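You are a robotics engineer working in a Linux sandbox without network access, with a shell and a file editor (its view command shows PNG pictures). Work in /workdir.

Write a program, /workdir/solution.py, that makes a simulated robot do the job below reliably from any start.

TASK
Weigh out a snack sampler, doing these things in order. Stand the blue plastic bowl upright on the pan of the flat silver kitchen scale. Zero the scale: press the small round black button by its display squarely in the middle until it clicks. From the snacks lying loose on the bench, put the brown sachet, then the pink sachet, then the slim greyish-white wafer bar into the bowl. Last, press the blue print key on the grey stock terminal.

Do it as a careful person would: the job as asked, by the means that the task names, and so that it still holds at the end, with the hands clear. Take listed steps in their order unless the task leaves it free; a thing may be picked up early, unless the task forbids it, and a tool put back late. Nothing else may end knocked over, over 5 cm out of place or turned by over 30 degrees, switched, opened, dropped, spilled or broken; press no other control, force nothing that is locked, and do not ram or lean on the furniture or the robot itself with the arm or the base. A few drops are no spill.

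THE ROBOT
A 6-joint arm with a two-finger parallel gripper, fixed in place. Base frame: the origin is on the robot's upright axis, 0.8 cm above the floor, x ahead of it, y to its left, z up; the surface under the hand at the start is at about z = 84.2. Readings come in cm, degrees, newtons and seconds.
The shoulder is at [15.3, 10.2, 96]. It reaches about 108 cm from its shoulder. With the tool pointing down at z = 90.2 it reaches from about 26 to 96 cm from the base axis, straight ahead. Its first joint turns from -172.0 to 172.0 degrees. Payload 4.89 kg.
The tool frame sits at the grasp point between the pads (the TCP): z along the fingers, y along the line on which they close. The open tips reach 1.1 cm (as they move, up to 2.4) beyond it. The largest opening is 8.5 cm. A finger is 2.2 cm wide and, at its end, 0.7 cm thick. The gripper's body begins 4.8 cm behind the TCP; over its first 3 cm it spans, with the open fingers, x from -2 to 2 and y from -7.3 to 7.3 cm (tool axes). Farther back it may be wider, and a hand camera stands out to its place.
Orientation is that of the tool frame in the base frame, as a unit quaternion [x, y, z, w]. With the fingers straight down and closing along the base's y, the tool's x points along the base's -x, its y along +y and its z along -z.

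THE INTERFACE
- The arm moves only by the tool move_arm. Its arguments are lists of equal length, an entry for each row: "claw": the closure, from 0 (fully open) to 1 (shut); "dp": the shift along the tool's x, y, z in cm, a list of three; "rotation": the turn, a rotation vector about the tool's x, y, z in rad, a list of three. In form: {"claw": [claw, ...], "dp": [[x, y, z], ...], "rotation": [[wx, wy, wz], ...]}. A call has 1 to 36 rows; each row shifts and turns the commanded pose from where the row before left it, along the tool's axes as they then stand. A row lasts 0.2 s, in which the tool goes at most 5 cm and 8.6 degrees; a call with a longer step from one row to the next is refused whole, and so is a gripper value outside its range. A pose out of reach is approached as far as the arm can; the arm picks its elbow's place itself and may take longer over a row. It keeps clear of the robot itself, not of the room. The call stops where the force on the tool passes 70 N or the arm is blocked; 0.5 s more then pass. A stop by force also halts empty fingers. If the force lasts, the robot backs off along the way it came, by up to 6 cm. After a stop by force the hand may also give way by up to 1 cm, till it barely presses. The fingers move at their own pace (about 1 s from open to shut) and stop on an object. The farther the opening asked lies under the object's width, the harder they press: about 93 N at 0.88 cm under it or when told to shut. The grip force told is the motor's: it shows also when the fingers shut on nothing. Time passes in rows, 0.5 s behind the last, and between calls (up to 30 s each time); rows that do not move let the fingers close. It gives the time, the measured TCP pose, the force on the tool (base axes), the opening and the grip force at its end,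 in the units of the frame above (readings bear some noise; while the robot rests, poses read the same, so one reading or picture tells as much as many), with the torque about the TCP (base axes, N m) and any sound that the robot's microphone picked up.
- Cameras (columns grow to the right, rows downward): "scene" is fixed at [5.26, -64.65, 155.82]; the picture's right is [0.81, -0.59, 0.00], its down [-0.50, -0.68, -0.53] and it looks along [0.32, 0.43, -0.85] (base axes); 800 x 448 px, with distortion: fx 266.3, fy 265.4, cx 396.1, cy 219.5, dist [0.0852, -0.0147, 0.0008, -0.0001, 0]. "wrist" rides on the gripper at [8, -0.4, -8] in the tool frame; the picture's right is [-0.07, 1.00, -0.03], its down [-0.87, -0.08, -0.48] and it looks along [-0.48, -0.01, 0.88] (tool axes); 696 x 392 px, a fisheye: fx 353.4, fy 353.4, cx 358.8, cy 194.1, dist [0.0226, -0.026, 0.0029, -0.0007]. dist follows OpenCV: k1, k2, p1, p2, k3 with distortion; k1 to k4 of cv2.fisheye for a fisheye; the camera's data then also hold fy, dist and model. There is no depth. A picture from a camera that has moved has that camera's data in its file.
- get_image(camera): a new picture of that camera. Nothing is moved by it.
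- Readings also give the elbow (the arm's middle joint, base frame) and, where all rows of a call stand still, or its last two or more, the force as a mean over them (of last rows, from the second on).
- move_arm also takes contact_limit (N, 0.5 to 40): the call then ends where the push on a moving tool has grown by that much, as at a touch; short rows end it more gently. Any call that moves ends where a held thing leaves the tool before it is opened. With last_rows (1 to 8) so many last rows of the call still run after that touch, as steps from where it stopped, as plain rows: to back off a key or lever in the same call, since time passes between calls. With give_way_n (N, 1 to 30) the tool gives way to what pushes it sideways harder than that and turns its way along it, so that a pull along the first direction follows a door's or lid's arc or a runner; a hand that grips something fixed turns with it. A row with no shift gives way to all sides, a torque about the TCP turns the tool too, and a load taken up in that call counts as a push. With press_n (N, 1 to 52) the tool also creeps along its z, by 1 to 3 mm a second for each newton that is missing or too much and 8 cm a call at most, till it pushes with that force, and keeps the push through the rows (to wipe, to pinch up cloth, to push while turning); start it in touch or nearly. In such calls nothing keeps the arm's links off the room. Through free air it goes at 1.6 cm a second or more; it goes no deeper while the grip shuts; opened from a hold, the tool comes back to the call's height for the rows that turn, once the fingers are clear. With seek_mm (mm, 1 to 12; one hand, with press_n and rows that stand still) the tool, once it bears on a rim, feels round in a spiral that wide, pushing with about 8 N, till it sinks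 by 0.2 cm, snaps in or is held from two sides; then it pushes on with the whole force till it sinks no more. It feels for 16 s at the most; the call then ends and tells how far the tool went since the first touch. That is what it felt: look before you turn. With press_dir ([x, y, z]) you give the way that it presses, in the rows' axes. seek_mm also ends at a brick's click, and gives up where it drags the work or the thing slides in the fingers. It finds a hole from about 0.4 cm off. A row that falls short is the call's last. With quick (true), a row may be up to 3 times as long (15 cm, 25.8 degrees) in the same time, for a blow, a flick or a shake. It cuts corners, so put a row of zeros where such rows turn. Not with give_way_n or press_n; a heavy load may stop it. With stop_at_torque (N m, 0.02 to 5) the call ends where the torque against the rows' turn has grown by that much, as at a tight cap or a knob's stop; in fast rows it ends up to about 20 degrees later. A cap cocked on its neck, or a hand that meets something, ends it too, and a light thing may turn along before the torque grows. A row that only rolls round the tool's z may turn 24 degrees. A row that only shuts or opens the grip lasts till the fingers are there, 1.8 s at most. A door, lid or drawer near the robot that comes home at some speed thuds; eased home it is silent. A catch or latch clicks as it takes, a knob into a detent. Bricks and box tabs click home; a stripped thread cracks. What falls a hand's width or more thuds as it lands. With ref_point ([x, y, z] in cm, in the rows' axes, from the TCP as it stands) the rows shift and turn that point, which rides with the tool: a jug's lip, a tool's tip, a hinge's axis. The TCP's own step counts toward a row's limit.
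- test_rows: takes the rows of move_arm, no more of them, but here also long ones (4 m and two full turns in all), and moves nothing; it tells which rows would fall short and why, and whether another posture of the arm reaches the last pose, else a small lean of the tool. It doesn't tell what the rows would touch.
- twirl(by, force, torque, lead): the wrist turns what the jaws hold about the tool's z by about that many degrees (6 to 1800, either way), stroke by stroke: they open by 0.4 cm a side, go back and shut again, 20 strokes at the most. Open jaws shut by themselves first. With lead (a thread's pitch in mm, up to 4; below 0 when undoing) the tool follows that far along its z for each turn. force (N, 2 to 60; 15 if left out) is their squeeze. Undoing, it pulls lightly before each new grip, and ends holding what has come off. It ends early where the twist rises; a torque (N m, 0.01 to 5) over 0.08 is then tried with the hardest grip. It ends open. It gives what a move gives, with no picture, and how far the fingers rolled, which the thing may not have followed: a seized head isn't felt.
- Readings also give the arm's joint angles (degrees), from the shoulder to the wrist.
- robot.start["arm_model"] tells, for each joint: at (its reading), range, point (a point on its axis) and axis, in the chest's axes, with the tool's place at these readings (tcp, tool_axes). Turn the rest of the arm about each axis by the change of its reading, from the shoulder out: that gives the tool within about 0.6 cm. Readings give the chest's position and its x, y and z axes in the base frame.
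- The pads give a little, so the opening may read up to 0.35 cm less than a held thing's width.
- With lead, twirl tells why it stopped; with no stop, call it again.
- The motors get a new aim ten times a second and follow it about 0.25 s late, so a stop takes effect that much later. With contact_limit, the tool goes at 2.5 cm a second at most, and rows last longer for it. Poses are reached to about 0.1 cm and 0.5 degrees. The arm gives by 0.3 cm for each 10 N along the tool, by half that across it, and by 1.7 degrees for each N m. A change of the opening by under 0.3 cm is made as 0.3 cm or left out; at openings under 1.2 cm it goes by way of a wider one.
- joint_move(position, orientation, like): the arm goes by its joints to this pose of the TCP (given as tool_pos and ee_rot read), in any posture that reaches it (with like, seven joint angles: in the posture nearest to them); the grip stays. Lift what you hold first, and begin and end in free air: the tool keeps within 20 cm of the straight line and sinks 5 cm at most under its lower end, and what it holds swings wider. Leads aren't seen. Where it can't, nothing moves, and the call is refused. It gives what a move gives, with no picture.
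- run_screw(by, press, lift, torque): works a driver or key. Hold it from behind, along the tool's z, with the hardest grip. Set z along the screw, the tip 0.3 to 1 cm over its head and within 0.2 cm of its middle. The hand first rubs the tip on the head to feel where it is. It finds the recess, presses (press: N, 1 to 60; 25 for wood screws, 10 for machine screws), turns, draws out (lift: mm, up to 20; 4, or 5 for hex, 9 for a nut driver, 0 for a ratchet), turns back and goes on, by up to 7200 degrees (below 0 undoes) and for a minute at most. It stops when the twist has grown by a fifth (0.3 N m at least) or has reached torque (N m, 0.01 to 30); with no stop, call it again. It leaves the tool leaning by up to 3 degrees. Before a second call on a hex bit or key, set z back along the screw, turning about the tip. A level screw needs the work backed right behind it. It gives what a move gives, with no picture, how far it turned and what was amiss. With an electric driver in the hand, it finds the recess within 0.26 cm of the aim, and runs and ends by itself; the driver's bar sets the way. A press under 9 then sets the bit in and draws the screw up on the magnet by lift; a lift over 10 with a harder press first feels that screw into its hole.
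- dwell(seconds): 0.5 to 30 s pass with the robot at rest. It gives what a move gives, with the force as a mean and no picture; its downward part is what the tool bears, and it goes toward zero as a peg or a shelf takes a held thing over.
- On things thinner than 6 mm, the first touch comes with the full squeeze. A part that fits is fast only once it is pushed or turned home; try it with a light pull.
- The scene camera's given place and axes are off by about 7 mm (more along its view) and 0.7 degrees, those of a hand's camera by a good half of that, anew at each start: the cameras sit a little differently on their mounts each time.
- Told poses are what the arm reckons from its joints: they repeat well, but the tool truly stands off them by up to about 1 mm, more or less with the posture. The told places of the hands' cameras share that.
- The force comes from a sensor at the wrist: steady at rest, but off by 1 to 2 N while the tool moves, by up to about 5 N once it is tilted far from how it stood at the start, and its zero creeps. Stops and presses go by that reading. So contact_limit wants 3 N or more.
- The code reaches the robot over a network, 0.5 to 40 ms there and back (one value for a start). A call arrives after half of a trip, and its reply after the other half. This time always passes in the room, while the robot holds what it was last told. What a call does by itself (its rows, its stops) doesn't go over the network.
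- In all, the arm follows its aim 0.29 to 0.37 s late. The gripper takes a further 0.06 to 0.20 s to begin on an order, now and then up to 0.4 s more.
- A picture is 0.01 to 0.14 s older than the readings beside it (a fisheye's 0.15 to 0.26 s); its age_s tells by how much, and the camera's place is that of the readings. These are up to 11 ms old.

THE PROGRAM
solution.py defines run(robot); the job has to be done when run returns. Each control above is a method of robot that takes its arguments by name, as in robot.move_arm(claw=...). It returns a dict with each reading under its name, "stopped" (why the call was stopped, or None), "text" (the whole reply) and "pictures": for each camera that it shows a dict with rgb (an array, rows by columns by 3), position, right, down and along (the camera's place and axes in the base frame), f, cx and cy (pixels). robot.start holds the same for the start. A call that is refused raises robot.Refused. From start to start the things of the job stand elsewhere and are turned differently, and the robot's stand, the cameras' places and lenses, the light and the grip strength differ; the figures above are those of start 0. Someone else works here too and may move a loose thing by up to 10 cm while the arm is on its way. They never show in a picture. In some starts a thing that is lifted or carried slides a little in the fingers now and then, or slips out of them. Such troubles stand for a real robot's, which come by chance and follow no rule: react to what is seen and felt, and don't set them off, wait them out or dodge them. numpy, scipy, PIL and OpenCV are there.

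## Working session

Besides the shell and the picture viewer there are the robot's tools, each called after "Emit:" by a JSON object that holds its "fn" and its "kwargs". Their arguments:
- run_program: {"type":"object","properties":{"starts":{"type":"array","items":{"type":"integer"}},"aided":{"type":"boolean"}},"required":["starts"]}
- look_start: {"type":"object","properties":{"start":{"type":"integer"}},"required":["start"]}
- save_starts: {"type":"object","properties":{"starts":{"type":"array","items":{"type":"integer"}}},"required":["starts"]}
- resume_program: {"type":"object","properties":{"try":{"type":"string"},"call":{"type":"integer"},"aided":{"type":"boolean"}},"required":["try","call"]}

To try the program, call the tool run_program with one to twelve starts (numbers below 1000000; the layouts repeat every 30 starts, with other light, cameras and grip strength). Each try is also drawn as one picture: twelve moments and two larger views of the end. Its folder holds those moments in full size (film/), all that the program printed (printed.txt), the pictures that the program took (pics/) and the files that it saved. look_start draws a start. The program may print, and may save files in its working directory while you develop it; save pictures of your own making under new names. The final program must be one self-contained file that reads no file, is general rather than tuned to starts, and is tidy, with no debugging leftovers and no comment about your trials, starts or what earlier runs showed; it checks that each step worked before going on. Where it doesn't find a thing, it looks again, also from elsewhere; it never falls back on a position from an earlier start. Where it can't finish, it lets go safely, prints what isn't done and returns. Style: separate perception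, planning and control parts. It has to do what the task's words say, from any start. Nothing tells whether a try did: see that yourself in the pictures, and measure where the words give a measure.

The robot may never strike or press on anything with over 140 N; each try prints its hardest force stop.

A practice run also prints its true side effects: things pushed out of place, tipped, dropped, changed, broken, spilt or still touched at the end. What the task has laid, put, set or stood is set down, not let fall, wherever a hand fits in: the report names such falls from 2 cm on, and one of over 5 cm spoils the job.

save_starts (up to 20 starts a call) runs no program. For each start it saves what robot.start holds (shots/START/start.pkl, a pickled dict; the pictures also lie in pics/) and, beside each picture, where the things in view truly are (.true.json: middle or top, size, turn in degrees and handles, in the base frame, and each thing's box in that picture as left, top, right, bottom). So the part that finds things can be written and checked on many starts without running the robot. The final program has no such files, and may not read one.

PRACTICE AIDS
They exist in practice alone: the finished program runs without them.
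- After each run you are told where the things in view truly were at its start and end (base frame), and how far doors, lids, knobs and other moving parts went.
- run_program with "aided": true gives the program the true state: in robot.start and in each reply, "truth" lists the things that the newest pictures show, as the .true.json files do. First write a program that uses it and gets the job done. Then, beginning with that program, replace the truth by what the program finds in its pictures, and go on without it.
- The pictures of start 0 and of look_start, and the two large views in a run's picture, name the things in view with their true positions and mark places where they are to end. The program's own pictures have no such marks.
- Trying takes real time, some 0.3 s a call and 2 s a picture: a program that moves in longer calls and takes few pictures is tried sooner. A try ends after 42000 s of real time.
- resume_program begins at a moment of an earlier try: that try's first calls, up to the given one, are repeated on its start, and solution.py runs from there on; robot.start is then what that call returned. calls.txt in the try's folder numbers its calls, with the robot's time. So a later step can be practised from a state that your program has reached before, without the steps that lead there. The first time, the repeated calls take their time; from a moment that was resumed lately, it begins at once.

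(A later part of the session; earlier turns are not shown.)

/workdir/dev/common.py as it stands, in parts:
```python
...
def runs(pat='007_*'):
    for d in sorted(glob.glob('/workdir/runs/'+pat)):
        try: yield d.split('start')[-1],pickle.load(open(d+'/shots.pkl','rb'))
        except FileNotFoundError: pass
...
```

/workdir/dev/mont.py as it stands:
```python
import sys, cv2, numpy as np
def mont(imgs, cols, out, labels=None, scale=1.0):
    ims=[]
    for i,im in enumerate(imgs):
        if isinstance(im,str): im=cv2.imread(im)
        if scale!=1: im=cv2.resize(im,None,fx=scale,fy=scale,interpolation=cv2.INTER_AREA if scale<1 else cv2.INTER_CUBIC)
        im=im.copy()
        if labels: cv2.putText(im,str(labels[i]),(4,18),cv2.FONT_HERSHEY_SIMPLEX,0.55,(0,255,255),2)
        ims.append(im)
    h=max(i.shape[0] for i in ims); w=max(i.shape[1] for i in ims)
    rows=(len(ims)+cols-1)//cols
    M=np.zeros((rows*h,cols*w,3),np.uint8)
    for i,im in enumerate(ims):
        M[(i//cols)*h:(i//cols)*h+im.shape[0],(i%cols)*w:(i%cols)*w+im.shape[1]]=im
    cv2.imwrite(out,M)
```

```bash
cd /workdir && cat src/g_control.py src/h_job.py
```

```text
# ======================================================================================
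# Control
# ======================================================================================

ROWS_PER_CALL = 36
TOUCH_FORCE = 3.5
PRESS_FORCES = (5, 10, 18, 28, 40, 52)


class Setback(Exception):
    """A step didn't go as planned."""


class Arm:
    """Moves the tool by poses in the base frame, and keeps the newest readings."""

    def __init__(self, robot):
        self.robot, self.mount = robot, Mount()
        self._note(robot.start)
        self.claw = float(np.clip(1 - self.opening / FULL_OPENING, 0, 1))

    def _note(self, reply):
        self.pose = Pose(np.array(reply["tool_pos"], float),
                         Rotation.from_quat(reply["ee_rot"]).as_matrix())
        self.opening, self.grip_force = reply["grip_width"], reply["gripper_force"]
        return reply

    def _path(self, waypoints, step, turn=8.0):
        path = [self.pose]
        for goal in waypoints:
            path += poses_between(path[-1], goal, step, turn)
        return path

    def _rows(self, path):
        pairs = list(zip(path, path[1:]))
        return {"claw": [self.claw] * len(pairs),
                "dp": [a.to_tool(b.point).tolist() for a, b in pairs],
                "rotation": [Rotation.from_matrix(a.axes.T @ b.axes).as_rotvec().tolist()
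                             for a, b in pairs]}

    def _follow(self, path, **options):
        for first in range(0, len(path) - 1, ROWS_PER_CALL):
            rows = self._rows(path[first:first + ROWS_PER_CALL + 1])
            reply = self._note(self.robot.move_arm(**rows, **options))
            if reply["stopped"]:
                break
        return reply

    def first_reachable(self, poses, floor):
        """The first of the poses that the arm can get to by a route over `floor`."""
        for pose in poses:
            path = self._path(route(self.pose, pose, floor), step=12.0, turn=25.0)
            if not self.robot.test_rows(**self._rows(path)).get("would fall short"):
                return pose
        raise Setback("the place is out of reach")

    def move(self, *waypoints, step=4.5):
        """Go through the waypoints, `step` cm in a row."""
        stopped = self._follow(self._path(waypoints, step))["stopped"]
        if stopped or np.linalg.norm(self.pose.point - waypoints[-1].point) > 1.5:
            raise Setback(stopped or "the arm fell short")

    def travel(self, goal, floor, step=4.5):
        self.move(*route(self.pose, goal, floor), step=step)

    def feel(self, goal, step=0.2):
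        """Creep toward the goal; tells whether a touch ended the move."""
        return bool(self._follow(self._path([goal], step), contact_limit=TOUCH_FORCE)["stopped"])

    def push_till_click(self):
        """Push along the fingers, harder and harder; tells whether a click was heard."""
        return any("click" in str(self._follow([self.pose] * 6, press_n=force).get("heard"))
                   for force in PRESS_FORCES)

    def grip(self, opening):
        self.claw = float(np.clip(1 - opening / FULL_OPENING, 0, 1))
        if abs(self.opening - opening) > 0.15:
            self._follow([self.pose] * 2)

    def look(self):
        """A view from the wrist, taken once the arm is at rest."""
        self._note(self.robot.dwell(seconds=0.5))
        picture = self.robot.get_image(camera="wrist")["pictures"]["wrist"]
        return View(picture, self.mount, self.pose, self.opening)

    def look_from_room(self):
        return View(self.robot.get_image(camera="scene")["pictures"]["scene"], Mount())


# ======================================================================================
# The job
# ======================================================================================

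ATTEMPTS = 5
VIEWS_KEPT = 30
NEAREST, FARTHEST = 32.0, 103.0     # from the robot's axis, where things are looked for
TRAVEL_HEIGHT = 16.0        # of the TCP over the bench
CARRY_STEP = 3.0
OFF_MIDDLE = 2.0            # how far the bowl may stand from the middle of the pan
ZERO_WIDTH = 3.4            # "0 g" is narrower than this, any other weight here wider


class Lookout:
    """Takes the wrist camera to where things may be, until it has seen them well."""

    def __init__(self, arm):
        self.arm, self.bench = arm, None
        self.wide_views = {}        # the latest views from afar, each with its scans by design

    @property
    def floor(self):
        return self.bench + TRAVEL_HEIGHT

    def remember(self, view):
        self.wide_views[view] = {}
        if len(self.wide_views) > VIEWS_KEPT:
            del self.wide_views[next(iter(self.wide_views))]
        return view

    def measure_bench(self):
        """The bench's height, roughly, from views a little to the side of each other."""
        self.arm.grip(FULL_OPENING)
        self.remember(self.arm.look_from_room())
        start, first = self.arm.pose, self.remember(self.arm.look())
        heights = start.point[2] - np.arange(12.0, 65.0, 0.5)
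        for side in (-90, 90, 0):
            self.arm.move(start.moved(10.0 * heading(bearing(start.point) + side)))
            height, agreement = surface_height(first, self.remember(self.arm.look()),
                                               start.point - 36.0 * UP, heights)
            if agreement > 0.2:
                self.bench = height
                return
        raise Setback("the bench wasn't seen")

    def overview(self, spot):
        self.arm.grip(FULL_OPENING)
        self.arm.travel(self.arm.first_reachable(overview_poses(spot), self.floor), self.floor)
        return self.remember(self.arm.look())

    def _hints(self, design):
        """Where the wide views show something like the design, likeliest first."""
        found = []
        for view, scans in self.wide_views.items():
            if design not in scans:
                centre, radius = (view.tool.point, 45.0) if view.tool else ((0.0, 0.0), FARTHEST)
                scans[design] = scan(view, design, at_height(centre, self.bench + design.height), radius)
            found += [sighting for sighting in scans[design] if sighting.score > LIKELY
                      and NEAREST < level_distance(sighting.point) < FARTHEST]
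        return [sighting.point for sighting in sorted(found, key=lambda s: -s.score)]

    def _shows_bench(self, spot):
        """Whether the wide views agree that there is wood round the spot."""
        square = strip(spot - (12.0, 0.0, 0.0), spot + (12.0, 0.0, 0.0), 24.0)
        wood, seen = np.sum([bare_wood(view, square) for view in self.wide_views], 0)
        return np.mean(wood > 0.7 * seen) > 0.25

    def _leads(self, design, near):
        """Spots to look at: where the thing last was, where views hint at it, the whole bench."""
        grid = [np.array([x, y, self.bench]) for x, y in product(range(-90, 91, 20), repeat=2)
                if NEAREST < np.hypot(x, y) < FARTHEST]
        visited, asked_room = [], False

        def unvisited(spots, apart):
            return [s for s in spots if all(level_distance(s, v) > apart for v in visited)]

        while len(visited) < VIEWS_KEPT:
            spots = unvisited(near, 6.0) or unvisited(self._hints(design), 6.0)
            if not spots and not asked_room:
                asked_room = bool(self.remember(self.arm.look_from_room()))
                continue
            spots = spots or sorted(filter(self._shows_bench, unvisited(grid, 11.0)),
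                                    key=lambda spot: level_distance(spot, self.arm.pose.point))
            if not spots:
                return
            visited.append(spots[0])
            yield at_height(spots[0], self.bench + design.height)

    def candidates(self, design, near=()):
        """Good sightings of the design from above, each with its view."""
        for spot in self._leads(design, near):
            try:
                view = self.overview(spot)
            except Setback:
                continue
            sighting = scan(view, design, spot, 14.0, cell=0.35)[0]
            if sighting.score > SURE:
                yield refine(view, design, sighting, cell=0.25, stretch=0.2), view

    def find(self, design, near=()):
        for found in self.candidates(design, near):
            return found
        raise Setback(f"the {design.name} wasn't found")

    def find_close(self, design, rough, pose):
        """The sighting checked and refined from a pose just over it."""
        self.arm.travel(pose, self.floor)
        view = self.arm.look()
        sighting = scan(view, design, rough.point, 4.0, cell=0.3)[0]
        if sighting.score < LIKELY:
            raise Setback(f"the {design.name} isn't where it was seen")
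        return refine(view, design, sighting), view

    def scale_near(self, button, radius):
        """The scale if its button is near this point, else None, and the view of it."""
        pose = self.arm.first_reachable([display_pose(button, bearing(button))], self.floor)
        self.arm.travel(pose, self.floor)
        view = self.arm.look()
        return find_scale(view, button, radius), view

    def find_scale(self):
        """The scale, known by its button; the button also serves to calibrate the camera."""
        for body, _ in self.candidates(SCALE):
            corners = [body.spot(*(sign * BUTTON_ON_SCALE)) for sign in (1, -1)]
            for corner in sorted(corners, key=level_distance):
                scale, view = self.scale_near(corner, 5.0)
                if scale:
                    button = self._calibrate_on(scale.button, view)
                    self.bench = button[2] - TARE_BUTTON.height
                    return Scale(button, (find_scale(view, button, 2.0) or scale).angle)
        raise Setback("the kitchen scale wasn't found")

    def _calibrate_on(self, button, first_view):
        sightings = [(first_view, button)]
        for pose in calibration_poses(button):
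            self.arm.move(pose)
            view = self.arm.look()
            point = find_button(view, button, 5.0)
            if point is not None:
                sightings.append((view, point))
        mount, button, miss = calibrate(sightings)
        if len(sightings) < 5 or miss > 5.0:
            raise Setback("the views of the scale's button don't agree")
        self.arm.mount.shift, self.arm.mount.turn = mount.shift, mount.turn
        return button

    def find_bowl(self, near=()):
        """The bowl's rim, measured in two views, and the view from straight above."""
        rough, view = self.find(BOWL, near)
        outward = bearing(rough.point)
        self.arm.move(Pose(rough.point, attitude(outward, 25.0, outward + 90)).backed(18.0))
        start = Ring(rough.point, BOWL.body.size[0] / 2, UP)
        rim, share = fit_ring([view, self.arm.look()], start, (3.0, 1.5, 0.8, 0.6), blueness)
        if share < 0.5 or abs(rim.radius / start.radius - 1) > 0.15:
            raise Setback("the bowl's rim wasn't made out")
        return (replace(rim, normal=UP) if rim.tilt < 6.0 else rim), view

    def rim_again(self, view, rim):
        """The rim of the standing bowl, measured anew in one view."""
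        found, share = fit_ring([view], rim, (2.5, 1.0, 0.6), blueness)
        if share < 0.35 or abs(found.radius - rim.radius) > 0.5:
            raise Setback("the bowl isn't where it stood")
        return replace(found, radius=rim.radius)


class Job:
    """The steps of the task. Each raises a Setback unless it has seen that it worked."""

    def __init__(self, robot):
        self.arm = Arm(robot)
        self.lookout = Lookout(self.arm)
        self.scale = self.rim = self.contents = None
        self.taken_from = None      # the pose and the opening at which a held thing was taken
        self.last_seen = {}         # by name, the places at which to look for a thing first
        self.grasps = Counter()     # by name, how often a snack has been gripped

    def steps(self):
        yield "find the scale", self.find_scale
        yield "stand the bowl on the scale", self.stand_bowl
        yield "zero the scale", self.zero_scale
        for snack in SNACKS:
            yield f"put the {snack.design.name} into the bowl", partial(self.put_in_bowl, snack)
        yield "press the print key", self.press_print

    def persist(self, name, step):
        """Try a step until it works or the attempts run out; tells which."""
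        for _ in range(ATTEMPTS):
            try:
                step()
                return True
            except (Setback, self.arm.robot.Refused) as setback:
                print(f"Setback while trying to {name}: {setback}")
                self.clear_hand()
        return False

    def clear_hand(self):
        """Set a held thing down where it came from, and lift the open hand clear."""
        if self.lookout.bench is None:
            return
        if self.taken_from:
            (pose, opening), self.taken_from = self.taken_from, None
            with suppress(Setback):
                self.arm.travel(pose.moved(1.5 * UP), self.lookout.floor, CARRY_STEP)
                self.arm.feel(pose)
            self.arm.grip(opening)
        with suppress(Setback):
            self.arm.move(raised(self.arm.pose, self.lookout.floor))
        self.arm.grip(FULL_OPENING)

    def carry(self, design, *waypoints, step=CARRY_STEP):
        """Move with a held thing; if it slips out, note where."""
        try:
            self.arm.move(*waypoints, step=step)
        except Setback as setback:
            if "left the tool" in str(setback):
                self.note_loss(design)
            raise

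    def note_loss(self, design):
        self.taken_from = None
        self.last_seen[design.name].insert(0, self.arm.pose.point)

    def find_scale(self):
        if self.lookout.bench is None:
            self.lookout.measure_bench()
        self.scale = self.lookout.find_scale()

    def look_at_scale(self):
        """A view of the display; notes it if the scale has been shifted."""
        scale, view = self.lookout.scale_near(self.scale.button, 13.0)
        if scale is None:
            raise Setback("the scale's button and display weren't seen")
        if (level_distance(scale.button, self.scale.button) > 0.3
                or abs(wrap(scale.angle - self.scale.angle)) > 4.0):
            self.scale = scale
        return view

    def bowl_stands(self):
        return self.rim.tilt == 0 and level_distance(self.rim.centre, self.scale.pan) < OFF_MIDDLE

    def stand_bowl(self):
        self.rim, view = self.lookout.find_bowl(self.last_seen.get(BOWL.name, ()))
        self.last_seen[BOWL.name] = [self.rim.centre]
        if not self.bowl_stands():
            self.move_bowl(view)
            self.last_seen[BOWL.name] = [self.scale.pan]
            self.rim, view = self.lookout.find_bowl([self.scale.pan])
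        self.look_at_scale()
        if not self.bowl_stands():
            raise Setback("the bowl doesn't stand in the middle of the pan")

    def move_bowl(self, view):
        arm, bench, pan = self.arm, self.lookout.bench, self.scale.pan
        yaw = bearing(self.rim.centre + pan)
        side = bowl_sides(view, self.rim, yaw, bench)[0]
        grasp = rim_grasp(self.rim, yaw, side)
        place = rim_grasp(Ring(pan + BOWL.height * UP, self.rim.radius, UP), yaw, side)
        arm.grip(3.6)
        arm.travel(grasp.backed(4.0), self.lookout.floor)
        if arm.feel(grasp, step=0.5):
            raise Setback("a finger met the bowl's rim")
        arm.grip(0.3)
        self.taken_from = grasp, 3.6
        if arm.grip_force < 8.0:
            raise Setback("the fingers shut beside the bowl's wall")
        lift = 1.5 if way_is_clear(view, self.rim, self.scale, bench) else 6.0
        floor = max(place.point[2], grasp.point[2]) + lift
        self.carry(BOWL, *route(arm.pose, place.moved(1.5 * UP), floor))
        if not arm.feel(place.moved(-1.5 * UP)):
            raise Setback("the bowl didn't touch the pan")
        arm.grip(3.6)
        self.taken_from = None
        arm.move(arm.pose.backed(5.0), step=2.0)

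    def press(self, pose):
        """Press a key with the shut fingers; tells whether it clicked."""
        self.arm.grip(0.0)
        self.arm.move(pose.backed(2.5))
        if self.arm.feel(pose.backed(0.6), step=0.4):
            raise Setback("the fingers met something over the key")
        clicked = self.arm.push_till_click()
        self.arm.move(pose.backed(3.0))
        return clicked

    def zero_scale(self):
        yaw = bearing(self.scale.pan - self.scale.button)
        above = pressing_poses(self.scale.button, yaw)[0].backed(7.5)
        self.arm.travel(above, self.lookout.floor)
        button = find_button(self.arm.look(), self.scale.button, 1.5)
        if button is None:
            self.stand_bowl()
            raise Setback("the button isn't where it was seen")
        clicked = self.press(pressing_poses(button, yaw)[0])
        self.clear_hand()
        width = reading_width(self.look_at_scale(), self.scale)
        if not (clicked if width is None else width < ZERO_WIDTH):
            raise Setback("the scale doesn't show zero")

    def look_into_bowl(self):
        above = Pose(self.rim.centre, attitude(bearing(self.rim.centre))).backed(12.0)
        self.arm.travel(above, self.lookout.floor)
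        self.arm.grip(FULL_OPENING)
        view = self.arm.look()
        self.rim = self.lookout.rim_again(view, self.rim)
        return bowl_contents(view, self.rim)

    def lies_in_bowl(self, snack):
        """Whether the bowl has gained something of the snack's size."""
        contents = self.look_into_bowl()
        gained = changed_area(self.contents, contents) > 0.25 * np.prod(snack.design.body.size)
        if gained:
            self.contents = contents
        return gained

    def put_in_bowl(self, snack):
        if self.contents is None:
            self.contents = self.look_into_bowl()
        if self.grasps[snack.design.name] and self.lies_in_bowl(snack):
            return
        self.lay_in_bowl(snack, *self.take(snack))
        if not self.lies_in_bowl(snack):
            raise Setback("it doesn't show in the bowl")

    def take(self, snack):
        """Grip the snack; gives the view of it in the fingers, and its place along the tool's x."""
        arm, lookout, design = self.arm, self.lookout, snack.design

        def best_grasp(sighting, view):
            self.last_seen[design.name] = [sighting.point]
            return arm.first_reachable(snack_grasps(view, snack, sighting, lookout.bench, self.rim),
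                                       lookout.bench + 6.0)

        sighting, view = lookout.find(design, self.last_seen.get(design.name, ()))
        above = raised(best_grasp(sighting, view), lookout.bench + 6.0)
        sighting, view = lookout.find_close(design, sighting, above)
        grasp = best_grasp(sighting, view)
        arm.grip(snack.wide_opening)
        arm.travel(grasp.moved(3.5 * UP), arm.pose.point[2])
        arm.feel(grasp.moved(-0.8 * UP))
        if arm.pose.point[2] > grasp.point[2] + 0.7:
            raise Setback("a finger came down on something")
        opening = snack.squeeze * snack.width - min(self.grasps[design.name], 2) * 0.2
        self.grasps[design.name] += 1
        arm.move(arm.pose.backed(tip_reach(opening) - tip_reach(snack.wide_opening) + 0.15))
        arm.grip(opening)
        gripped = arm.look()
        if clutter(gripped, grip_window(gripped, design, 0.2)) < 0.4:
            arm.grip(snack.wide_opening)
            raise Setback("it didn't lie between the fingers")
        self.taken_from = arm.pose, snack.wide_opening
        return gripped, arm.pose.to_tool(sighting.point)[0]

    def check_grip(self, design, gripped):
        """A view of the held snack, and how far it has slid; a Setback if it is gone."""
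        view = self.arm.look()
        slide, likeness = slide_in_grip(gripped, view, design)
        if likeness < 0.2:
            self.note_loss(design)
            raise Setback("it is no longer between the fingers")
        return view, slide if likeness > 0.5 and abs(slide) > 0.5 else 0.0

    def lay_in_bowl(self, snack, gripped, offset):
        arm, design = self.arm, snack.design
        height = self.rim.centre[2] + 6.0
        self.carry(design, raised(arm.pose, arm.pose.point[2] + 3.0), step=1.0)
        self.carry(design, raised(arm.pose, height))
        self.check_grip(design, gripped)
        self.carry(design, raised(laying_pose(snack, arm.opening, offset, self.scale, self.rim), height))
        view, slide = self.check_grip(design, gripped)
        self.rim = self.lookout.rim_again(view, self.rim)
        rest = laying_pose(snack, arm.opening, offset + slide, self.scale, self.rim)
        self.carry(design, raised(rest, height - 2.0))
        arm.feel(rest, step=0.4)
        arm.grip(snack.width + 0.3)
        self.taken_from = None
        arm.move(raised(arm.pose, height), step=1.0)

    def press_print(self):
        def best_pose(key):
            return self.arm.first_reachable(pressing_poses(key.point, key.angle - 90),
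                                            key.point[2] + 9.0)

        key, _ = self.lookout.find(PRINT_KEY)
        key, _ = self.lookout.find_close(PRINT_KEY, key, raised(best_pose(key), key.point[2] + 9.0))
        if not self.press(best_pose(key)):
            raise Setback("the key didn't click")


def run(robot):
    job = Job(robot)
    left = list(job.steps())
    while left and job.persist(*left[0]):
        left.pop(0)
    job.clear_hand()
    print("Not done: " + "; ".join(name for name, _ in left) if left else "All steps are done.")
```

```bash
cd /workdir && cat dev/spy.py dev/ed.py dev/common.py dev/show.py dev/t_held.py; cat dev/e7.py
```

```text
# ---- development trace (not part of the final program)
import pickle as _pickle, time as _time
np.set_printoptions(precision=2, suppress=True, linewidth=200)
_SHOTS, _LOG, _STATE = [], [], {"t": 0.0, "truth": {}, "tag": ""}
def _log(*a): _LOG.append(f"{_STATE['t']:6.1f} #{len(_SHOTS)-1:<3d} " + " ".join(str(x) for x in a))
def _short(r):
    if isinstance(r, (tuple, list)): return "(" + ", ".join(_short(x) for x in r[:3]) + ")"
    if isinstance(r, Sighting): return f"S{r.point} a{r.angle:.0f} s{r.score:.2f} z{r.zoom:.2f}"
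    if isinstance(r, Ring): return f"R{r.centre} r{r.radius:.2f} t{r.tilt:.1f}"
    if isinstance(r, Scale): return f"Scale{r.button} a{r.angle:.0f} pan{r.pan}"
    if isinstance(r, Mount): return f"M{r.shift}{np.degrees(r.turn)}"
    if isinstance(r, Pose): return f"P{coordinates(r)}"
    if isinstance(r, (float, np.floating)): return f"{r:.3f}"
    if isinstance(r, (View, Chart)): return "."
    return str(r)
def _trace(name, when=lambda *a, **k: True):
    f = globals()[name]
    def g(*a, **k):
        r = f(*a, **k)
        if when(*a, **k): _log(name, *[x.name for x in a if isinstance(x, Design)], _short(r[:2] if name == "scan" else r))
        return r
    globals()[name] = g
for _n in ("surface_height", "calibrate", "find_scale", "reading_width", "slide_in_grip", "changed_area", "refine", "way_is_clear", "bowl_sides"):
    if _n in globals(): _trace(_n)
_trace("scan", lambda v, d, c, r, *a, **k: r < 40 and d is not TARE_BUTTON)
_trace("fit_ring", lambda v, ring, *a: ring.radius > 3)
class _Spy:
    def __init__(s, robot): s.r, s.start, s.Refused, s.last = robot, robot.start, robot.Refused, robot.start
    def __getattr__(s, name):
        def call(**k):
            import sys
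            r = getattr(s.r, name)(**k)
            tr = r.get("truth") or []
            for t in (tr if isinstance(tr, list) else tr["things"]): _STATE["truth"][t["name"]] = t
            f, names = sys._getframe(1), []
            while f: names.append(f.f_code.co_name); f = f.f_back
            where = "<".join(n for n in names[:names.index("persist") if "persist" in names else 3] if n[0] not in "_<")
            if "tool_pos" in r: s.last = r; _STATE["t"] = r["time"]
            if name == "get_image" and len(_SHOTS) < 110:
                l = s.last; c = k["camera"]
                _SHOTS.append(dict(tag=where, cam=c, pic=r["pictures"][c], p=np.array(l["tool_pos"]), R=Rotation.from_quat(l["ee_rot"]).as_matrix(), w=l["grip_width"], t=l["time"], truth=dict(_STATE["truth"]), mount=(_STATE["arm"].mount.shift, _STATE["arm"].mount.turn)))
            if name == "test_rows" and r.get("would fall short"): _log("short", str(r["would fall short"])[:120])
            if name == "move_arm" and (r["stopped"] or r.get("heard") or len(k) > 3 or len(k["claw"]) == 1 and "grip" in where):
                _log(where, np.array(r["tool_pos"]), "F", r["wrist_force"], "w", r["grip_width"], r["gripper_force"], k.get("press_n", ""), (r["stopped"] or "")[:40], r.get("heard") or "")
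            return r
        return call
_arm_init, _run, _print = Arm.__init__, run, print
def _init(self, robot): _arm_init(self, robot); _STATE["arm"] = self
Arm.__init__ = _init
def print(*a): _print(f"[{_STATE['t']:.0f}s]", *a); _log("PRINT", *a)
def run(robot):
    t0 = _time.process_time()
    try: _run(_Spy(robot))
    finally:
        _log("cpu", round(_time.process_time() - t0, 1))
        open("log.txt", "w").write("\n".join(_LOG) + "\n"); _pickle.dump(_SHOTS, open("shots.pkl", "wb"))
def sub(path, old, new, count=1):
    path='/workdir/src/'+path if not path.startswith('/') else path
    s=open(path).read()
    assert s.count(old)>=1, ('missing', old[:60])
    assert count!=1 or s.count(old)==1, ('several', old[:60])
    open(path,'w').write(s.replace(old,new))
def between(path, start, end, new):
    path='/workdir/src/'+path if not path.startswith('/') else path
    s=open(path).read(); a=s.index(start); b=s.index(end,a+1) if end else len(s)
    open(path,'w').write(s[:a]+new+s[b:])
import json,pickle,numpy as np
def load(i):
    s=pickle.load(open(f'/workdir/shots/{i}/start.pkl','rb'))
    t={}
    for c in ('wrist','scene'):
        for x in json.load(open(f'/workdir/shots/{i}/pics/000_{c}.true.json'))['things']: t[x['name']]=x
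    return s,t
import glob,sys,types,cv2
from scipy.spatial.transform import Rotation
from mont import mont
np.set_printoptions(precision=2,suppress=True,linewidth=200)
def source(): return ''.join(open(f).read() for f in sorted(glob.glob('/workdir/src/*.py')))
S=types.ModuleType('S'); sys.modules['S']=S; exec(compile(source(),'/workdir/view/_all.py','exec'),S.__dict__); open('/workdir/view/_all.py','w').write(source())
def mkview(s,mount=None):
    if s['cam']=='scene': return S.View(s['pic'],S.Mount())
    return S.View(s['pic'],mount or S.Mount(),S.Pose(s['p'],s['R']),s['w'])
def runs(pat='007_*'):
    for d in sorted(glob.glob('/workdir/runs/'+pat)):
        try: yield d.split('start')[-1],pickle.load(open(d+'/shots.pkl','rb'))
        except FileNotFoundError: pass
def starts():
    for d in sorted(glob.glob('/workdir/shots/*'),key=lambda d:int(d.split('/')[-1])):
        i=int(d.split('/')[-1]); s,t=load(i)
        yield i,[dict(tag='start',cam=c,pic=s['pictures'][c],p=np.array(s['tool_pos']),R=Rotation.from_quat(s['ee_rot']).as_matrix(),w=8.5,truth=t) for c in ('scene','wrist')]
def tone2bgr(t):
    t=t+np.float32([4.85,0.27,0.35]); g=t[...,0]-(t[...,1]-t[...,2])/3
    return np.clip(np.exp(np.stack([g-t[...,2],g,g+t[...,1]],-1))-10,0,255).astype(np.uint8)
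def true_pose(T,n):
    z0=T['kitchen scale pan']['top'][2]-1.8
    if n=='scale':
        t=T['kitchen scale pan']; a=t['yaw']+90; return np.array(t['top'])-1.81*S.heading(a),a
    if n=='key': return np.array(T['print key']['centre'])+[0,0,.35],T['kitchen scale pan']['yaw']+180
    if n=='bowl': return np.array(T['plastic bowl']['centre'])+[0,0,3.05],0
    t=T[dict(brown='cocoa biscuit sachet',pink='sugar cracker sachet',bar='coconut wafer bar')[n]]
    if 'yaw' in t: return np.array(t['centre']),t['yaw']+90
    c=np.array(t['corners']); e=[c[1]-c[0]+c[2]-c[3],c[2]-c[1]+c[3]-c[0]]
    return np.array(t['centre']),S.bearing(max(e,key=np.linalg.norm))
import sys,pickle,glob,cv2
from mont import mont
d=glob.glob('/workdir/runs/'+sys.argv[1])[0]; sh=pickle.load(open(d+'/shots.pkl','rb'))
ids=[int(x) for x in sys.argv[2].split(',')]; sc=float(sys.argv[3]) if len(sys.argv)>3 else 0.55
mont([cv2.cvtColor(sh[i]['pic']['rgb'],cv2.COLOR_RGB2BGR) for i in ids],min(len(ids),int(1600/(696*sc))),'/workdir/view/a.png',[f"{i} {sh[i]['tag'][5:22]}" for i in ids],sc)
if len(sys.argv)>4:
    for i in ids:
        t=[t for n,t in sh[i]['truth'].items() if sys.argv[4] in n][0]; print(i,sh[i]['t'],sh[i]['p'],t['centre'],t.get('yaw'))
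from common import *
import time
N=dict(brown=(S.BROWN_SACHET,'cocoa biscuit sachet'),pink=(S.PINK_SACHET,'sugar cracker sachet'),bar=(S.WAFER_BAR,'coconut wafer bar'))
for i,sh in runs(sys.argv[1]):
    V=lambda k: mkview(sh[k],S.Mount(*sh[k]['mount']))
    for k,s in enumerate(sh):
        if not s['tag'].startswith(('look<take')): continue
        T=s['truth']; n=min((n for n in N if N[n][1] in T),key=lambda n:S.level_distance(T[N[n][1]]['centre'],s['p'])); d=N[n][0]; g=V(k)
        o=[]; z0=T['kitchen scale pan']['top'][2]-1.8
        for j in (k+1,k+2):
            if j>=len(sh) or 'check_grip' not in sh[j]['tag']: continue
            v=V(j); rel=v.tool.to_tool(sh[j]['truth'][N[n][1]]['centre']); sl,li=S.slide_in_grip(g,v,d)
            o.append(f"{np.round(rel,1)} {li:.2f} {sl:+.1f}")
        print(i,k,f'{n:5s}','w %.1f tip %.2f'%(s['w'],s['p'][2]-z0-S.tip_reach(s['w'])),'cl %.2f'%S.clutter(g,S.grip_window(g,d,0.2)),np.round(g.tool.to_tool(T[N[n][1]]['centre']),1),' | '.join(o))
TESTS=(('sugar cracker sachet',7.6,4.8,0.0),('coconut wafer bar',2.8,1.6,0.0),('cocoa biscuit sachet',6.8,4.6,0.0)); H=4
def rel(a,N):
    t=a.truth[N]; r=a.R.T@(np.array(t['centre'])-a.p); s=''
    if 'corners' in t:
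        c=(np.array(t['corners'])-a.p)@a.R; c=c[np.argsort(c[:,0])]; d=c[2:].mean(0)-c[:2].mean(0); s='/%.0f'%np.degrees(np.arctan2(d[2],d[0]))
    return r,'%.1f,%.1f'%(r[0],r[2])+s
def force(a): return np.mean([a.note(a.r.dwell(seconds=0.5))['gripper_force'] for _ in range(4)])
def run(robot):
    a=Arm(robot); T=a.truth; z0=T['plastic bowl']['foot_top_z'][0]
    for N,W0,w,rise in TESTS:
        if N not in T: continue
        c=np.array(T[N]['centre']); c[2]=z0; az=np.degrees(np.arctan2(c[1],c[0])); yaw=az+wrap(T[N]['yaw']+90-az,180); R=attitude(yaw); wo=min(8.5,W0+2)
        c=c+R[:,0]*0.5
        a.grip(wo); a.go(c+[0,0,14],R); a.go(c+[0,0,4],R); a.look(); a.go(c+[0,0,reach(wo)+0.05],R,step=1)
        ws=np.linspace(wo,w,int((wo-w)/0.35)+1); z=np.array([reach(x) for x in ws])+rise*np.clip((W0-0.5-ws)/(W0-0.5-w),0,1)
        a.claw=1-w/8.5; a.note(robot.move_arm(claw=list(1-ws[1:]/8.5),dp=[[0,0,-d] for d in np.diff(z)],rotation=[[0,0,0]]*(len(ws)-1)))
        o=[f'f{a.last["gripper_force"]} w{a.last["grip_width"]} tip %.2f'%(a.p[2]-z0-reach(w)),rel(a,N)[1]]
        a.go(a.p+[0,0,H],step=1); o.append(rel(a,N)[1]); o.append('f%.2f'%force(a)); p=a.p.copy(); a.look()
        for d,ro in (((4,0,0),0),((0,0,-4),0),((0,0,0),.3),((0,0,-8),0),((5,0,-5),0),((0,0,-12),0)):
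            d=np.array(d,float); a.note(robot.move_arm(claw=[a.claw]*4,dp=[list(d),list(-d)]*2,rotation=[[0,0,ro],[0,0,-ro]]*2,quick=True)); o.append(rel(a,N)[1])
            if rel(a,N)[0][2]>4.5: break
        o.append('f%.2f'%force(a)); print(N[:5],w,rise,*o)
        a.go(p,R); a.look()
        if rel(a,N)[0][2]<4: a.go(c+[0,0,reach(w)+0.5],step=1)
        a.grip(wo); a.go(a.p+[0,0,12]); a.look()
    a.save()
```

```bash
cd /workdir && ls runs/011_start102 runs/011_start102/film; cat runs/011_start102/printed.txt | head -40; wc -l runs/011_start102/log.txt; df -h /workdir | tail -1; du -sh runs shots
```

```text
runs/011_start102:
calls.txt
film
film.png
log.txt
pics
printed.txt
shots.pkl
solution.py

runs/011_start102/film:
00_0s.png
01_11s.png
02_31s.png
03_48s.png
04_67s.png
05_87s.png
06_103s.png
07_128s.png
08_154s.png
09_181s.png
10_221s.png
11_250s.png
[99s] Setback while trying to put the brown sachet into the bowl: the brown sachet isn't where it was seen
[250s] All steps are done.
87 runs/011_start102/log.txt
/dev/vda        252G  2.9G   79G   4% /
1.4G	runs
109M	shots
```

View /workdir/runs/011_start102/film.png

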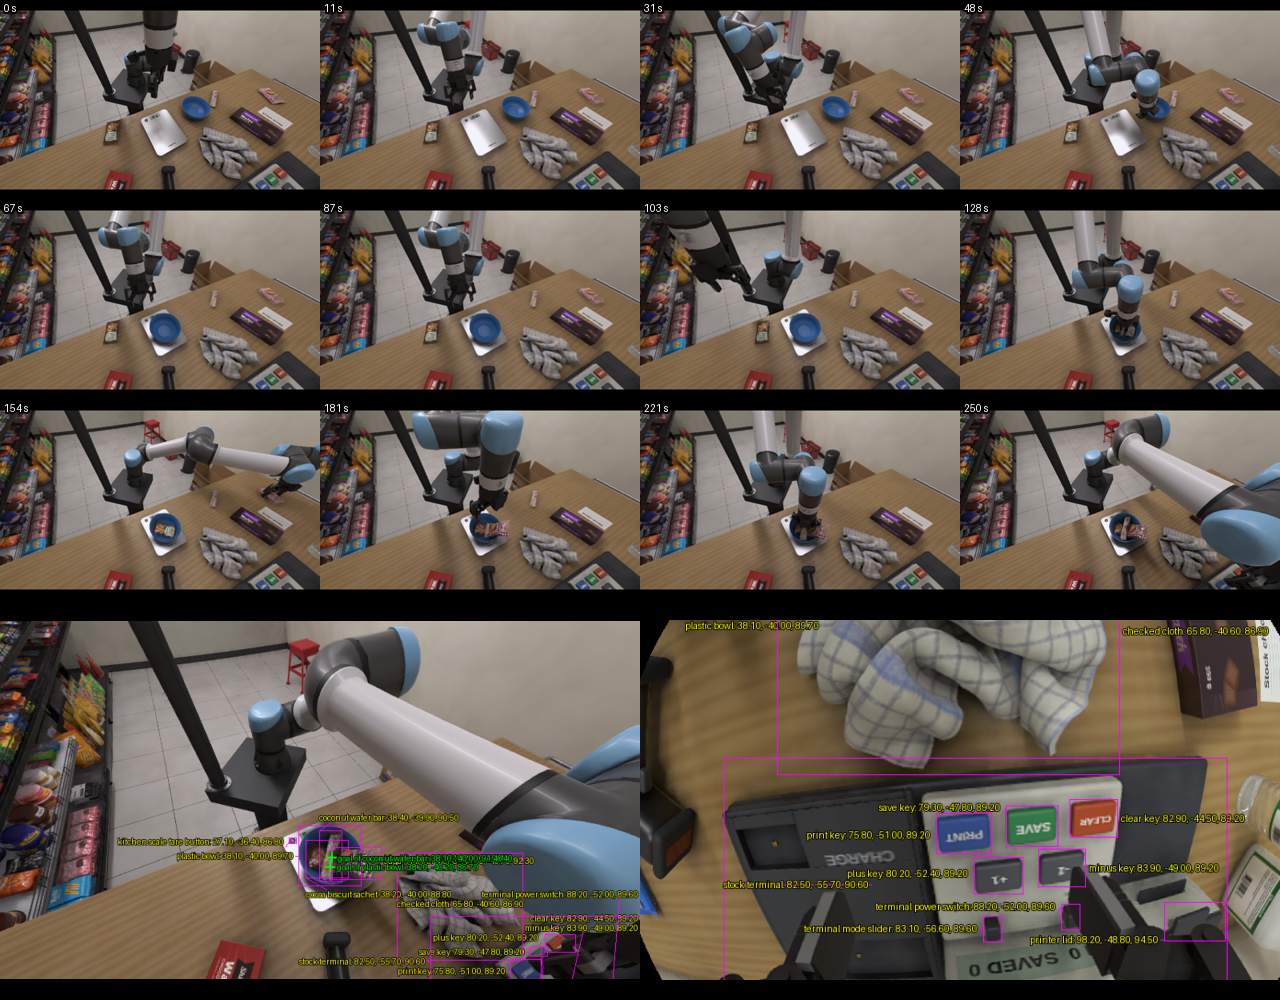

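```bash
cd /workdir && cut -c1-200 runs/011_start102/log.txt
```

```text
   3.5 #2   surface_height (86.290, 0.855)
   8.9 #3   scan kitchen scale (S[ 36.5  -38.3   88.09] a130 s0.69 z1.00, S[ 32.65 -33.75  88.09] a130 s0.31 z1.00)
   8.9 #3   refine kitchen scale S[ 36.5  -38.33  88.09] a133 s0.69 z0.96
  12.2 #4   find_scale Scale[ 26.3  -35.46  88.09] a-46 pan[ 37.48 -39.12  87.92]
  35.9 #10  calibrate (M[0.03 0.06 0.01][ 0.12 -0.04 -0.03], [ 27.05 -36.43  86.78], 0.223)
  35.9 #10  find_scale Scale[ 27.05 -36.45  86.78] a-46 pan[ 38.23 -40.11  86.61]
  39.4 #11  scan blue bowl (S[ 51.58 -22.04  90.91] a0 s0.98 z1.00)
  39.4 #11  refine blue bowl S[ 51.63 -22.18  90.91] a0 s0.98 z1.01
  42.1 #12  fit_ring (R[ 51.62 -22.18  90.91] r7.46 t0.3, 1.000)
  42.1 #12  bowl_sides (-90, 90)
  43.9 #12  grip<move_bowl<stand_bowl [ 48.59 -29.16 107.25] F [1.1, -0.2, 1.8] w 3.68 0.1   
  47.9 #12  feel<move_bowl<stand_bowl [ 47.59 -28.12  90.73] F [0.7, -0.4, 2.0] w 3.68 0.1   
  49.6 #12  grip<move_bowl<stand_bowl [ 47.59 -28.11  90.72] F [0.7, -0.6, 2.3] w 0.6 55.1   
  49.6 #12  way_is_clear True
  55.0 #12  feel<move_bowl<stand_bowl [ 34.1  -46.05  92.53] F [0.6, -0.3, 1.8] w 0.6 55.0  stopped in row 11: the force on the tool 
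  56.5 #12  grip<move_bowl<stand_bowl [ 34.1  -46.05  92.53] F [0.8, 0.1, 1.5] w 3.6 0.1   
  59.4 #12  grip<overview<candidates<find<find_bowl<stand_bowl [ 33.22 -47.27  97.3 ] F [0.8, -0.8, 0.9] w 8.52 0.1   
  62.3 #13  scan blue bowl (S[ 38.58 -40.79  90.91] a0 s0.72 z1.00)
  62.3 #13  refine blue bowl S[ 38.4  -40.5   90.91] a0 s0.72 z1.08
  65.0 #14  fit_ring (R[ 37.99 -40.1   92.77] r7.44 t0.2, 1.000)
  68.3 #15  find_scale Scale[ 27.04 -36.45  86.78] a-46 pan[ 38.22 -40.12  86.61]
  74.3 #16  grip<press<zero_scale [ 27.03 -36.41  96.74] F [1.1, -1.0, 0.5] w 0.0 43.8   
  77.1 #16  feel<press<zero_scale [ 27.01 -36.46  89.8 ] F [0.2, 0.5, 0.4] w 0.0 44.4   
  78.8 #16  push_till_click<press<zero_scale [ 27.01 -36.46  89.26] F [0.8, 1.1, 5.5] w 0.0 46.7 5  
  80.5 #16  push_till_click<press<zero_scale [ 27.02 -36.45  89.17] F [0.4, 2.3, 8.9] w 0.0 46.7 10  click
  84.6 #16  grip<clear_hand<zero_scale [ 27.1  -36.42 100.85] F [0.4, -0.7, 0.0] w 8.52 0.1   
  88.0 #17  find_scale Scale[ 27.04 -36.45  86.78] a-46 pan[ 38.22 -40.11  86.61]
  88.0 #17  reading_width 2.820
  90.9 #18  fit_ring (R[ 38.02 -40.03  92.77] r7.45 t0.0, 1.000)
  95.4 #19  scan brown sachet (S[ 11.76 -46.78  85.81] a110 s0.76 z1.00, S[ 13.86 -52.03  85.81] a290 s0.33 z1.00)
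  95.4 #19  refine brown sachet S[ 11.77 -46.8   85.81] a113 s0.76 z1.01
  98.6 #20  scan brown sachet (S[  9.97 -43.5   85.81] a300 s0.09 z1.00)
  98.6 #20  PRINT Setback while trying to put the brown sachet into the bowl: the brown sachet isn't where it was seen
 102.5 #21  scan brown sachet (S[ 17.02 -45.4   85.81] a110 s0.78 z1.00, S[ 19.12 -50.65  85.81] a290 s0.33 z1.00)
 102.5 #21  refine brown sachet S[ 16.98 -45.4   85.81] a114 s0.78 z1.01
 105.9 #22  scan brown sachet (S[ 17.28 -45.4   85.81] a110 s0.76 z1.00)
 105.9 #22  refine brown sachet S[ 17.07 -45.4   85.81] a113 s0.76 z1.01
 111.7 #22  feel<take<put_in_bowl [ 17.09 -45.36  86.01] F [1.3, -0.3, 0.7] w 8.52 0.1  stopped in row 19: the force on the tool 
 114.1 #22  grip<take<put_in_bowl [ 17.1  -45.37  87.17] F [0.4, 0.2, 0.0] w 5.24 0.4   
 119.1 #24  slide_in_grip brown sachet (0.240, 0.764)
 122.8 #25  slide_in_grip brown sachet (0.240, 0.643)
 122.8 #25  fit_ring (R[ 37.98 -40.06  92.77] r7.45 t0.0, 0.611)
 127.9 #25  feel<lay_in_bowl<put_in_bowl [ 38.01 -40.13  89.99] F [0.4, 0.4, 1.7] w 5.24 0.3   
 129.2 #25  grip<lay_in_bowl<put_in_bowl [ 38.01 -40.13  89.98] F [0.4, 0.5, 1.2] w 7.16 0.0   
 135.1 #25  grip<look_into_bowl<lies_in_bowl<put_in_bowl [ 37.99 -40.03 104.79] F [1.1, -0.2, -0.3] w 8.52 0.1   
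 136.2 #26  fit_ring (R[ 38.03 -40.04  92.77] r7.45 t0.0, 1.000)
 136.2 #26  changed_area 77.422
 143.2 #27  scan pink sachet (S[95.75  3.45 85.81] a110 s0.73 z1.00, S[98.2  -2.5  85.81] a290 s0.12 z1.00)
 143.2 #27  refine pink sachet S[95.84  3.48 85.81] a113 s0.73 z0.99
 148.2 #28  scan pink sachet (S[95.54  3.48 85.81] a110 s0.65 z1.00)
 148.2 #28  refine pink sachet S[95.83  3.39 85.81] a115 s0.65 z1.00
 154.4 #28  feel<take<put_in_bowl [95.84  3.39 86.02] F [1.9, -0.7, 1.3] w 8.52 0.1  stopped in row 20: the force on the tool 
 158.6 #28  grip<take<put_in_bowl [95.87  3.51 87.01] F [0.6, -0.1, 0.2] w 5.84 0.4   
 163.8 #30  slide_in_grip pink sachet (0.120, 0.987)
 170.3 #31  slide_in_grip pink sachet (-2.160, 0.589)
 170.3 #31  fit_ring (R[ 37.97 -40.03  92.77] r7.44 t0.0, 0.578)
 175.1 #31  feel<lay_in_bowl<put_in_bowl [ 35.7  -40.05  91.11] F [0.0, -0.7, 0.6] w 5.84 0.0   
 176.4 #31  grip<lay_in_bowl<put_in_bowl [ 35.7  -40.05  91.11] F [0.1, -0.7, 0.4] w 7.92 0.0   
 182.1 #31  grip<look_into_bowl<lies_in_bowl<put_in_bowl [ 38.04 -40.   104.75] F [0.7, -0.8, 0.1] w 8.52 0.0   
 183.1 #32  fit_ring (R[ 38.01 -40.02  92.77] r7.45 t0.0, 0.844)
 183.1 #32  changed_area 45.315
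 188.2 #33  scan wafer bar (S[63.55 -8.05 85.91] a260 s0.69 z1.00, S[64.25 -2.1  85.91] a80 s0.34 z1.00)
 188.2 #33  refine wafer bar S[63.6  -7.93 85.91] a263 s0.69 z1.01
 193.2 #34  scan wafer bar (S[63.6  -7.93 85.91] a260 s0.78 z1.00)
 193.2 #34  refine wafer bar S[63.59 -7.89 85.91] a262 s0.78 z1.02
 195.0 #34  grip<take<put_in_bowl [63.71 -7.97 90.86] F [1.1, 0.3, 0.3] w 4.84 0.2   
 200.6 #34  feel<take<put_in_bowl [63.6  -7.89 87.06] F [0.6, 0.2, 1.0] w 4.84 0.0  stopped in row 20: the force on the tool 
 207.2 #34  grip<take<put_in_bowl [63.6  -7.89 87.54] F [0.7, -0.6, 0.1] w 1.64 0.5   
 212.2 #36  slide_in_grip wafer bar (0.120, 0.867)
 216.8 #37  slide_in_grip wafer bar (0.120, 0.824)
 216.8 #37  fit_ring (R[ 38.06 -39.99  92.77] r7.43 t0.0, 0.489)
 220.5 #37  feel<lay_in_bowl<put_in_bowl [ 38.05 -39.94  92.96] F [0.6, -0.2, 0.9] w 1.64 0.2   
 221.8 #37  grip<lay_in_bowl<put_in_bowl [ 38.04 -39.94  92.95] F [0.6, -0.2, 1.0] w 3.12 0.1   
 227.6 #37  grip<look_into_bowl<lies_in_bowl<put_in_bowl [ 37.99 -39.97 104.71] F [0.2, -0.7, 0.5] w 8.48 0.0   
 228.6 #38  fit_ring (R[ 37.99 -40.03  92.77] r7.44 t0.0, 0.844)
 228.6 #38  changed_area 34.155
 233.9 #39  scan print key (S[ 75.55 -50.9   89.46] a40 s0.69 z1.00, S[ 79.75 -53.7   89.46] a70 s0.15 z1.00)
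 233.9 #39  refine print key S[ 75.5  -51.02  89.46] a42 s0.69 z1.01
 236.9 #40  scan print key (S[ 75.2  -50.72  89.46] a40 s0.54 z1.00)
 236.9 #40  refine print key S[ 75.51 -50.92  89.46] a42 s0.54 z1.01
 239.1 #40  grip<press<press_print [ 73.39 -49.52  98.42] F [0.6, -0.3, 0.3] w 0.0 45.9   
 241.9 #40  feel<press<press_print [ 75.42 -50.92  92.51] F [0.9, 0.5, 0.3] w 0.0 45.5   
 243.6 #40  push_till_click<press<press_print [ 75.52 -50.94  92.02] F [0.4, 1.2, 4.0] w 0.0 46.7 5  
 245.3 #40  push_till_click<press<press_print [ 75.5  -50.95  91.73] F [-1.0, 1.6, 8.4] w 0.0 46.9 10  click
 249.6 #40  grip<clear_hand [ 73.38 -49.51 100.8 ] F [1.1, -0.3, 0.8] w 8.52 0.1   
 249.6 #40  PRINT All steps are done.
 249.6 #40  cpu 14.4
```

```bash
cd /workdir/dev && python t_held.py '01[01]_*' 2>&1 | cut -c1-150; cat ../runs/014_start98/printed.txt | cut -c1-220
```

```text
0 21 brown w 5.2 tip 0.10 cl 0.87 [ 0.2 -0.1  1.4] [0.1 0.  1.9] 0.69 +0.4 | [ 0.2 -0.   2.2] 0.56 +0.4
0 27 pink  w 5.8 tip 0.13 cl 0.95 [0.2 0.  1.4] [ 0.1 -0.   2.3] 0.88 +0.4 | [ 0.2 -0.   2.3] 0.88 +0.4
0 33 bar   w 1.6 tip 0.05 cl 0.79 [ 0.2 -0.1  1.8] [ 0.2 -0.1  2.3] 0.65 +0.1 | [ 0.  -0.1  2.4] 0.74 -0.1
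61 21 brown w 5.2 tip 0.20 cl 0.90 [ 0.2 -0.1  1.4] [ 0.2 -0.   1.9] 0.81 +0.2 | [0.2 0.  1.9] 0.76 +0.2
61 27 pink  w 5.8 tip 0.21 cl 0.00 [-1.9 -9.7  1.3] [-1.9 -9.6 12.9] 0.01 +1.0 | [-48.5  51.9  12.6] 0.01 +1.9
61 35 pink  w 5.6 tip 0.19 cl 0.95 [ 0.1 -0.   1.3] [-5.3 -0.1 13.1] 0.11 +0.1 | [-51.7  54.3  13. ] 0.02 +2.4
61 43 pink  w 5.0 tip 0.23 cl 0.93 [ 0.1 -0.   1.5] [ 0.1 -0.1  1.8] 0.71 +0.1 | [ 0.  -0.   1.8] 0.44 +0.2
61 49 bar   w 1.6 tip 0.23 cl 0.87 [-0.7  0.   2. ] [-0.7  0.   2.3] 0.91 +0.0 | [-0.7  0.   2.3] 0.75 -0.2
101 21 brown w 5.2 tip 0.16 cl 0.76 [-0.2  0.   1.5] [-0.1 -0.   1.9] 0.79 +0.2 | [-0.2  0.   2.1] 0.66 +0.2
101 27 pink  w 5.8 tip 0.18 cl 0.93 [0.  0.1 1.4] [0.  0.1 1.8] 0.95 +0.1 | [-32.6  34.6  13.1] 0.38 +2.4
101 34 pink  w 5.6 tip 0.18 cl 0.92 [-0.1  0.1  1.4] [-0.1  0.2  1.6] 0.98 +0.1 | [-6.1 11.3 12.3] 0.37 +2.4
101 44 pink  w 5.4 tip 0.20 cl 0.73 [-1.4 -0.2  0.9] [-1.5 -0.5 12.4] 0.25 -2.4 | [-8.  11.7 12.5] 0.07 -1.0
101 51 pink  w 5.4 tip 0.16 cl 0.93 [-0.4 -0.1  1. ] [ 2.1  0.9 12.8] 0.12 +2.4
101 56 pink  w 5.4 tip 0.22 cl 0.93 [ 0.2 -0.   1.3] [-4.1 -0.6 12. ] 0.17 +2.2
102 23 brown w 5.2 tip 0.24 cl 0.90 [-0.1  0.1  1.6] [-0.1  0.1  2.2] 0.76 +0.2 | [-0.2  0.1  2.3] 0.64 +0.2
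102 29 pink  w 5.8 tip 0.24 cl 0.95 [0.2 0.  1.4] [ 0.2 -0.   1.6] 0.99 +0.1 | [-5.7  0.   6.2] 0.59 -2.2
102 35 bar   w 1.6 tip 0.20 cl 0.87 [ 0.1 -0.   1.9] [ 0.1 -0.   2.4] 0.87 +0.1 | [0.1 0.3 2.4] 0.82 +0.1
119 21 brown w 5.0 tip 0.17 cl 0.79 [0.  0.1 1.4] [ 0.  -0.   1.8] 0.96 +0.1 | [-0.   0.   1.8] 0.64 +0.2
119 33 pink  w 5.8 tip 0.23 cl 0.93 [0.3 0.  1.5] [0.2 0.1 2.2] 0.85 +0.4 | [-28.7  41.6  12.7] 0.39 +2.4
119 43 pink  w 5.6 tip 0.16 cl 0.87 [ 0.5 -0.1  1.1] [-0.1 -0.1  2.6] 0.70 +0.1 | [-11.8   6.1  13.1] 0.33 +2.4
92 25 brown w 5.1 tip 0.20 cl 0.85 [-0.   0.1  1.5] [0.  0.  1.9] 0.74 +0.2 | [0.  0.  2.1] 0.57 +0.2
92 31 pink  w 5.8 tip 0.24 cl 0.95 [ 0.1 -0.1  1.4] [ 0.1 -0.1  2.3] 0.39 +0.5 | [0.1 0.  2.3] 0.40 +0.6
92 37 bar   w 1.7 tip 0.19 cl 0.75 [-0.2 -0.   1.9] [-0.1  0.   2.4] 0.95 +0.1 | [-0.1 -0.   2.5] 0.77 +0.0
95 21 brown w 4.9 tip 0.23 cl 0.80 [-0.1  0.   1.5] [-0.   0.   1.8] 0.98 +0.0 | [-0.   0.1  1.7] 0.96 +0.0
95 27 pink  w 5.8 tip 0.26 cl 0.93 [0.3 0.  1.6] [0.2 0.  2.4] 0.88 +0.2 | [0.2 0.  2.3] 0.90 +0.4
95 33 bar   w 1.6 tip 0.15 cl 0.76 [-0.1 -0.   1.9] [-0.1 -0.   2.4] 0.97 +0.0 | [-0.1  0.   2.5] 0.80 -0.6
98 21 brown w 5.2 tip 0.27 cl 0.82 [-0.9 -0.1  1.6] [-0.7 -0.   2.3] 0.90 +0.1 | [-0.8  0.   2.4] 0.83 +0.0
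98 27 pink  w 5.7 tip 0.29 cl 0.93 [0.3 0.2 1.5] [-1.1  0.2  3.3] 0.76 +0.6 | [-38.8  65.9  12.8] 0.40 +0.2
98 34 pink  w 5.6 tip 0.30 cl 0.94 [0.1 0.2 1.5] [ 4.8  0.2 13. ] 0.39 +0.1 | [-37.2  61.5  13.2] 0.44 +0.2
98 41 pink  w 5.4 tip 0.31 cl 0.91 [0.2 0.2 1.6] [0.2 0.2 2.4] 0.87 +0.4 | [-2.7  5.8  5.7] 0.37 +0.5
98 47 bar   w 1.6 tip 0.25 cl 0.84 [0.1 0.  2. ] [ 0.1 -0.   2.4] 0.94 +0.1 | [0.  0.1 2.6] 0.64 +0.0
sugar 4.8 0.0 f1.2 w4.83 tip 0.07 -0.3,1.4/-1 -0.3,1.7/-1 f0.82 -0.2,1.6/-1 -0.3,1.7/-1 -0.3,1.7/-1 -0.3,1.7/-1 -0.3,1.8/-1 -0.3,1.8/-2 f0.65
cocon 1.6 0.0 f1.2 w1.59 tip 0.03 -0.5,1.8/2 -0.5,2.2/-1 f0.85 -0.5,2.2/-2 -0.5,2.2/-2 -0.5,2.2/-2 -0.4,2.3/-4 -0.4,2.3/-3 -0.4,2.4/-4 f0.40
cocoa 4.6 0.0 f1.1 w4.59 tip 0.06 -0.5,1.5/-0 -0.5,1.9/-4 f0.53 -0.5,1.9/-4 -0.5,1.9/-4 -0.5,1.9/-4 -0.5,2.0/-3 -0.5,2.0/-4 -0.4,2.2/-10 f0.50
```

```bash
cd /workdir/dev && cat > t_hv.py <<'E'
from common import *
ims=[];lab=[]
for pat,ids in (('011_start102',(29,30,31)),('011_start92',(31,32,33)),('011_start98',(34,35,36)),('011_start98',(47,48,49))):
    sh=next(runs(pat))[1]
    for i in ids:
        ims.append(cv2.cvtColor(sh[i]['pic']['rgb'],cv2.COLOR_RGB2BGR)); lab.append(f'{pat[9:]} {i}')
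mont(ims,3,'/workdir/view/a.png',lab,0.62)
E
python t_hv.py
```

```text
(no output)
```

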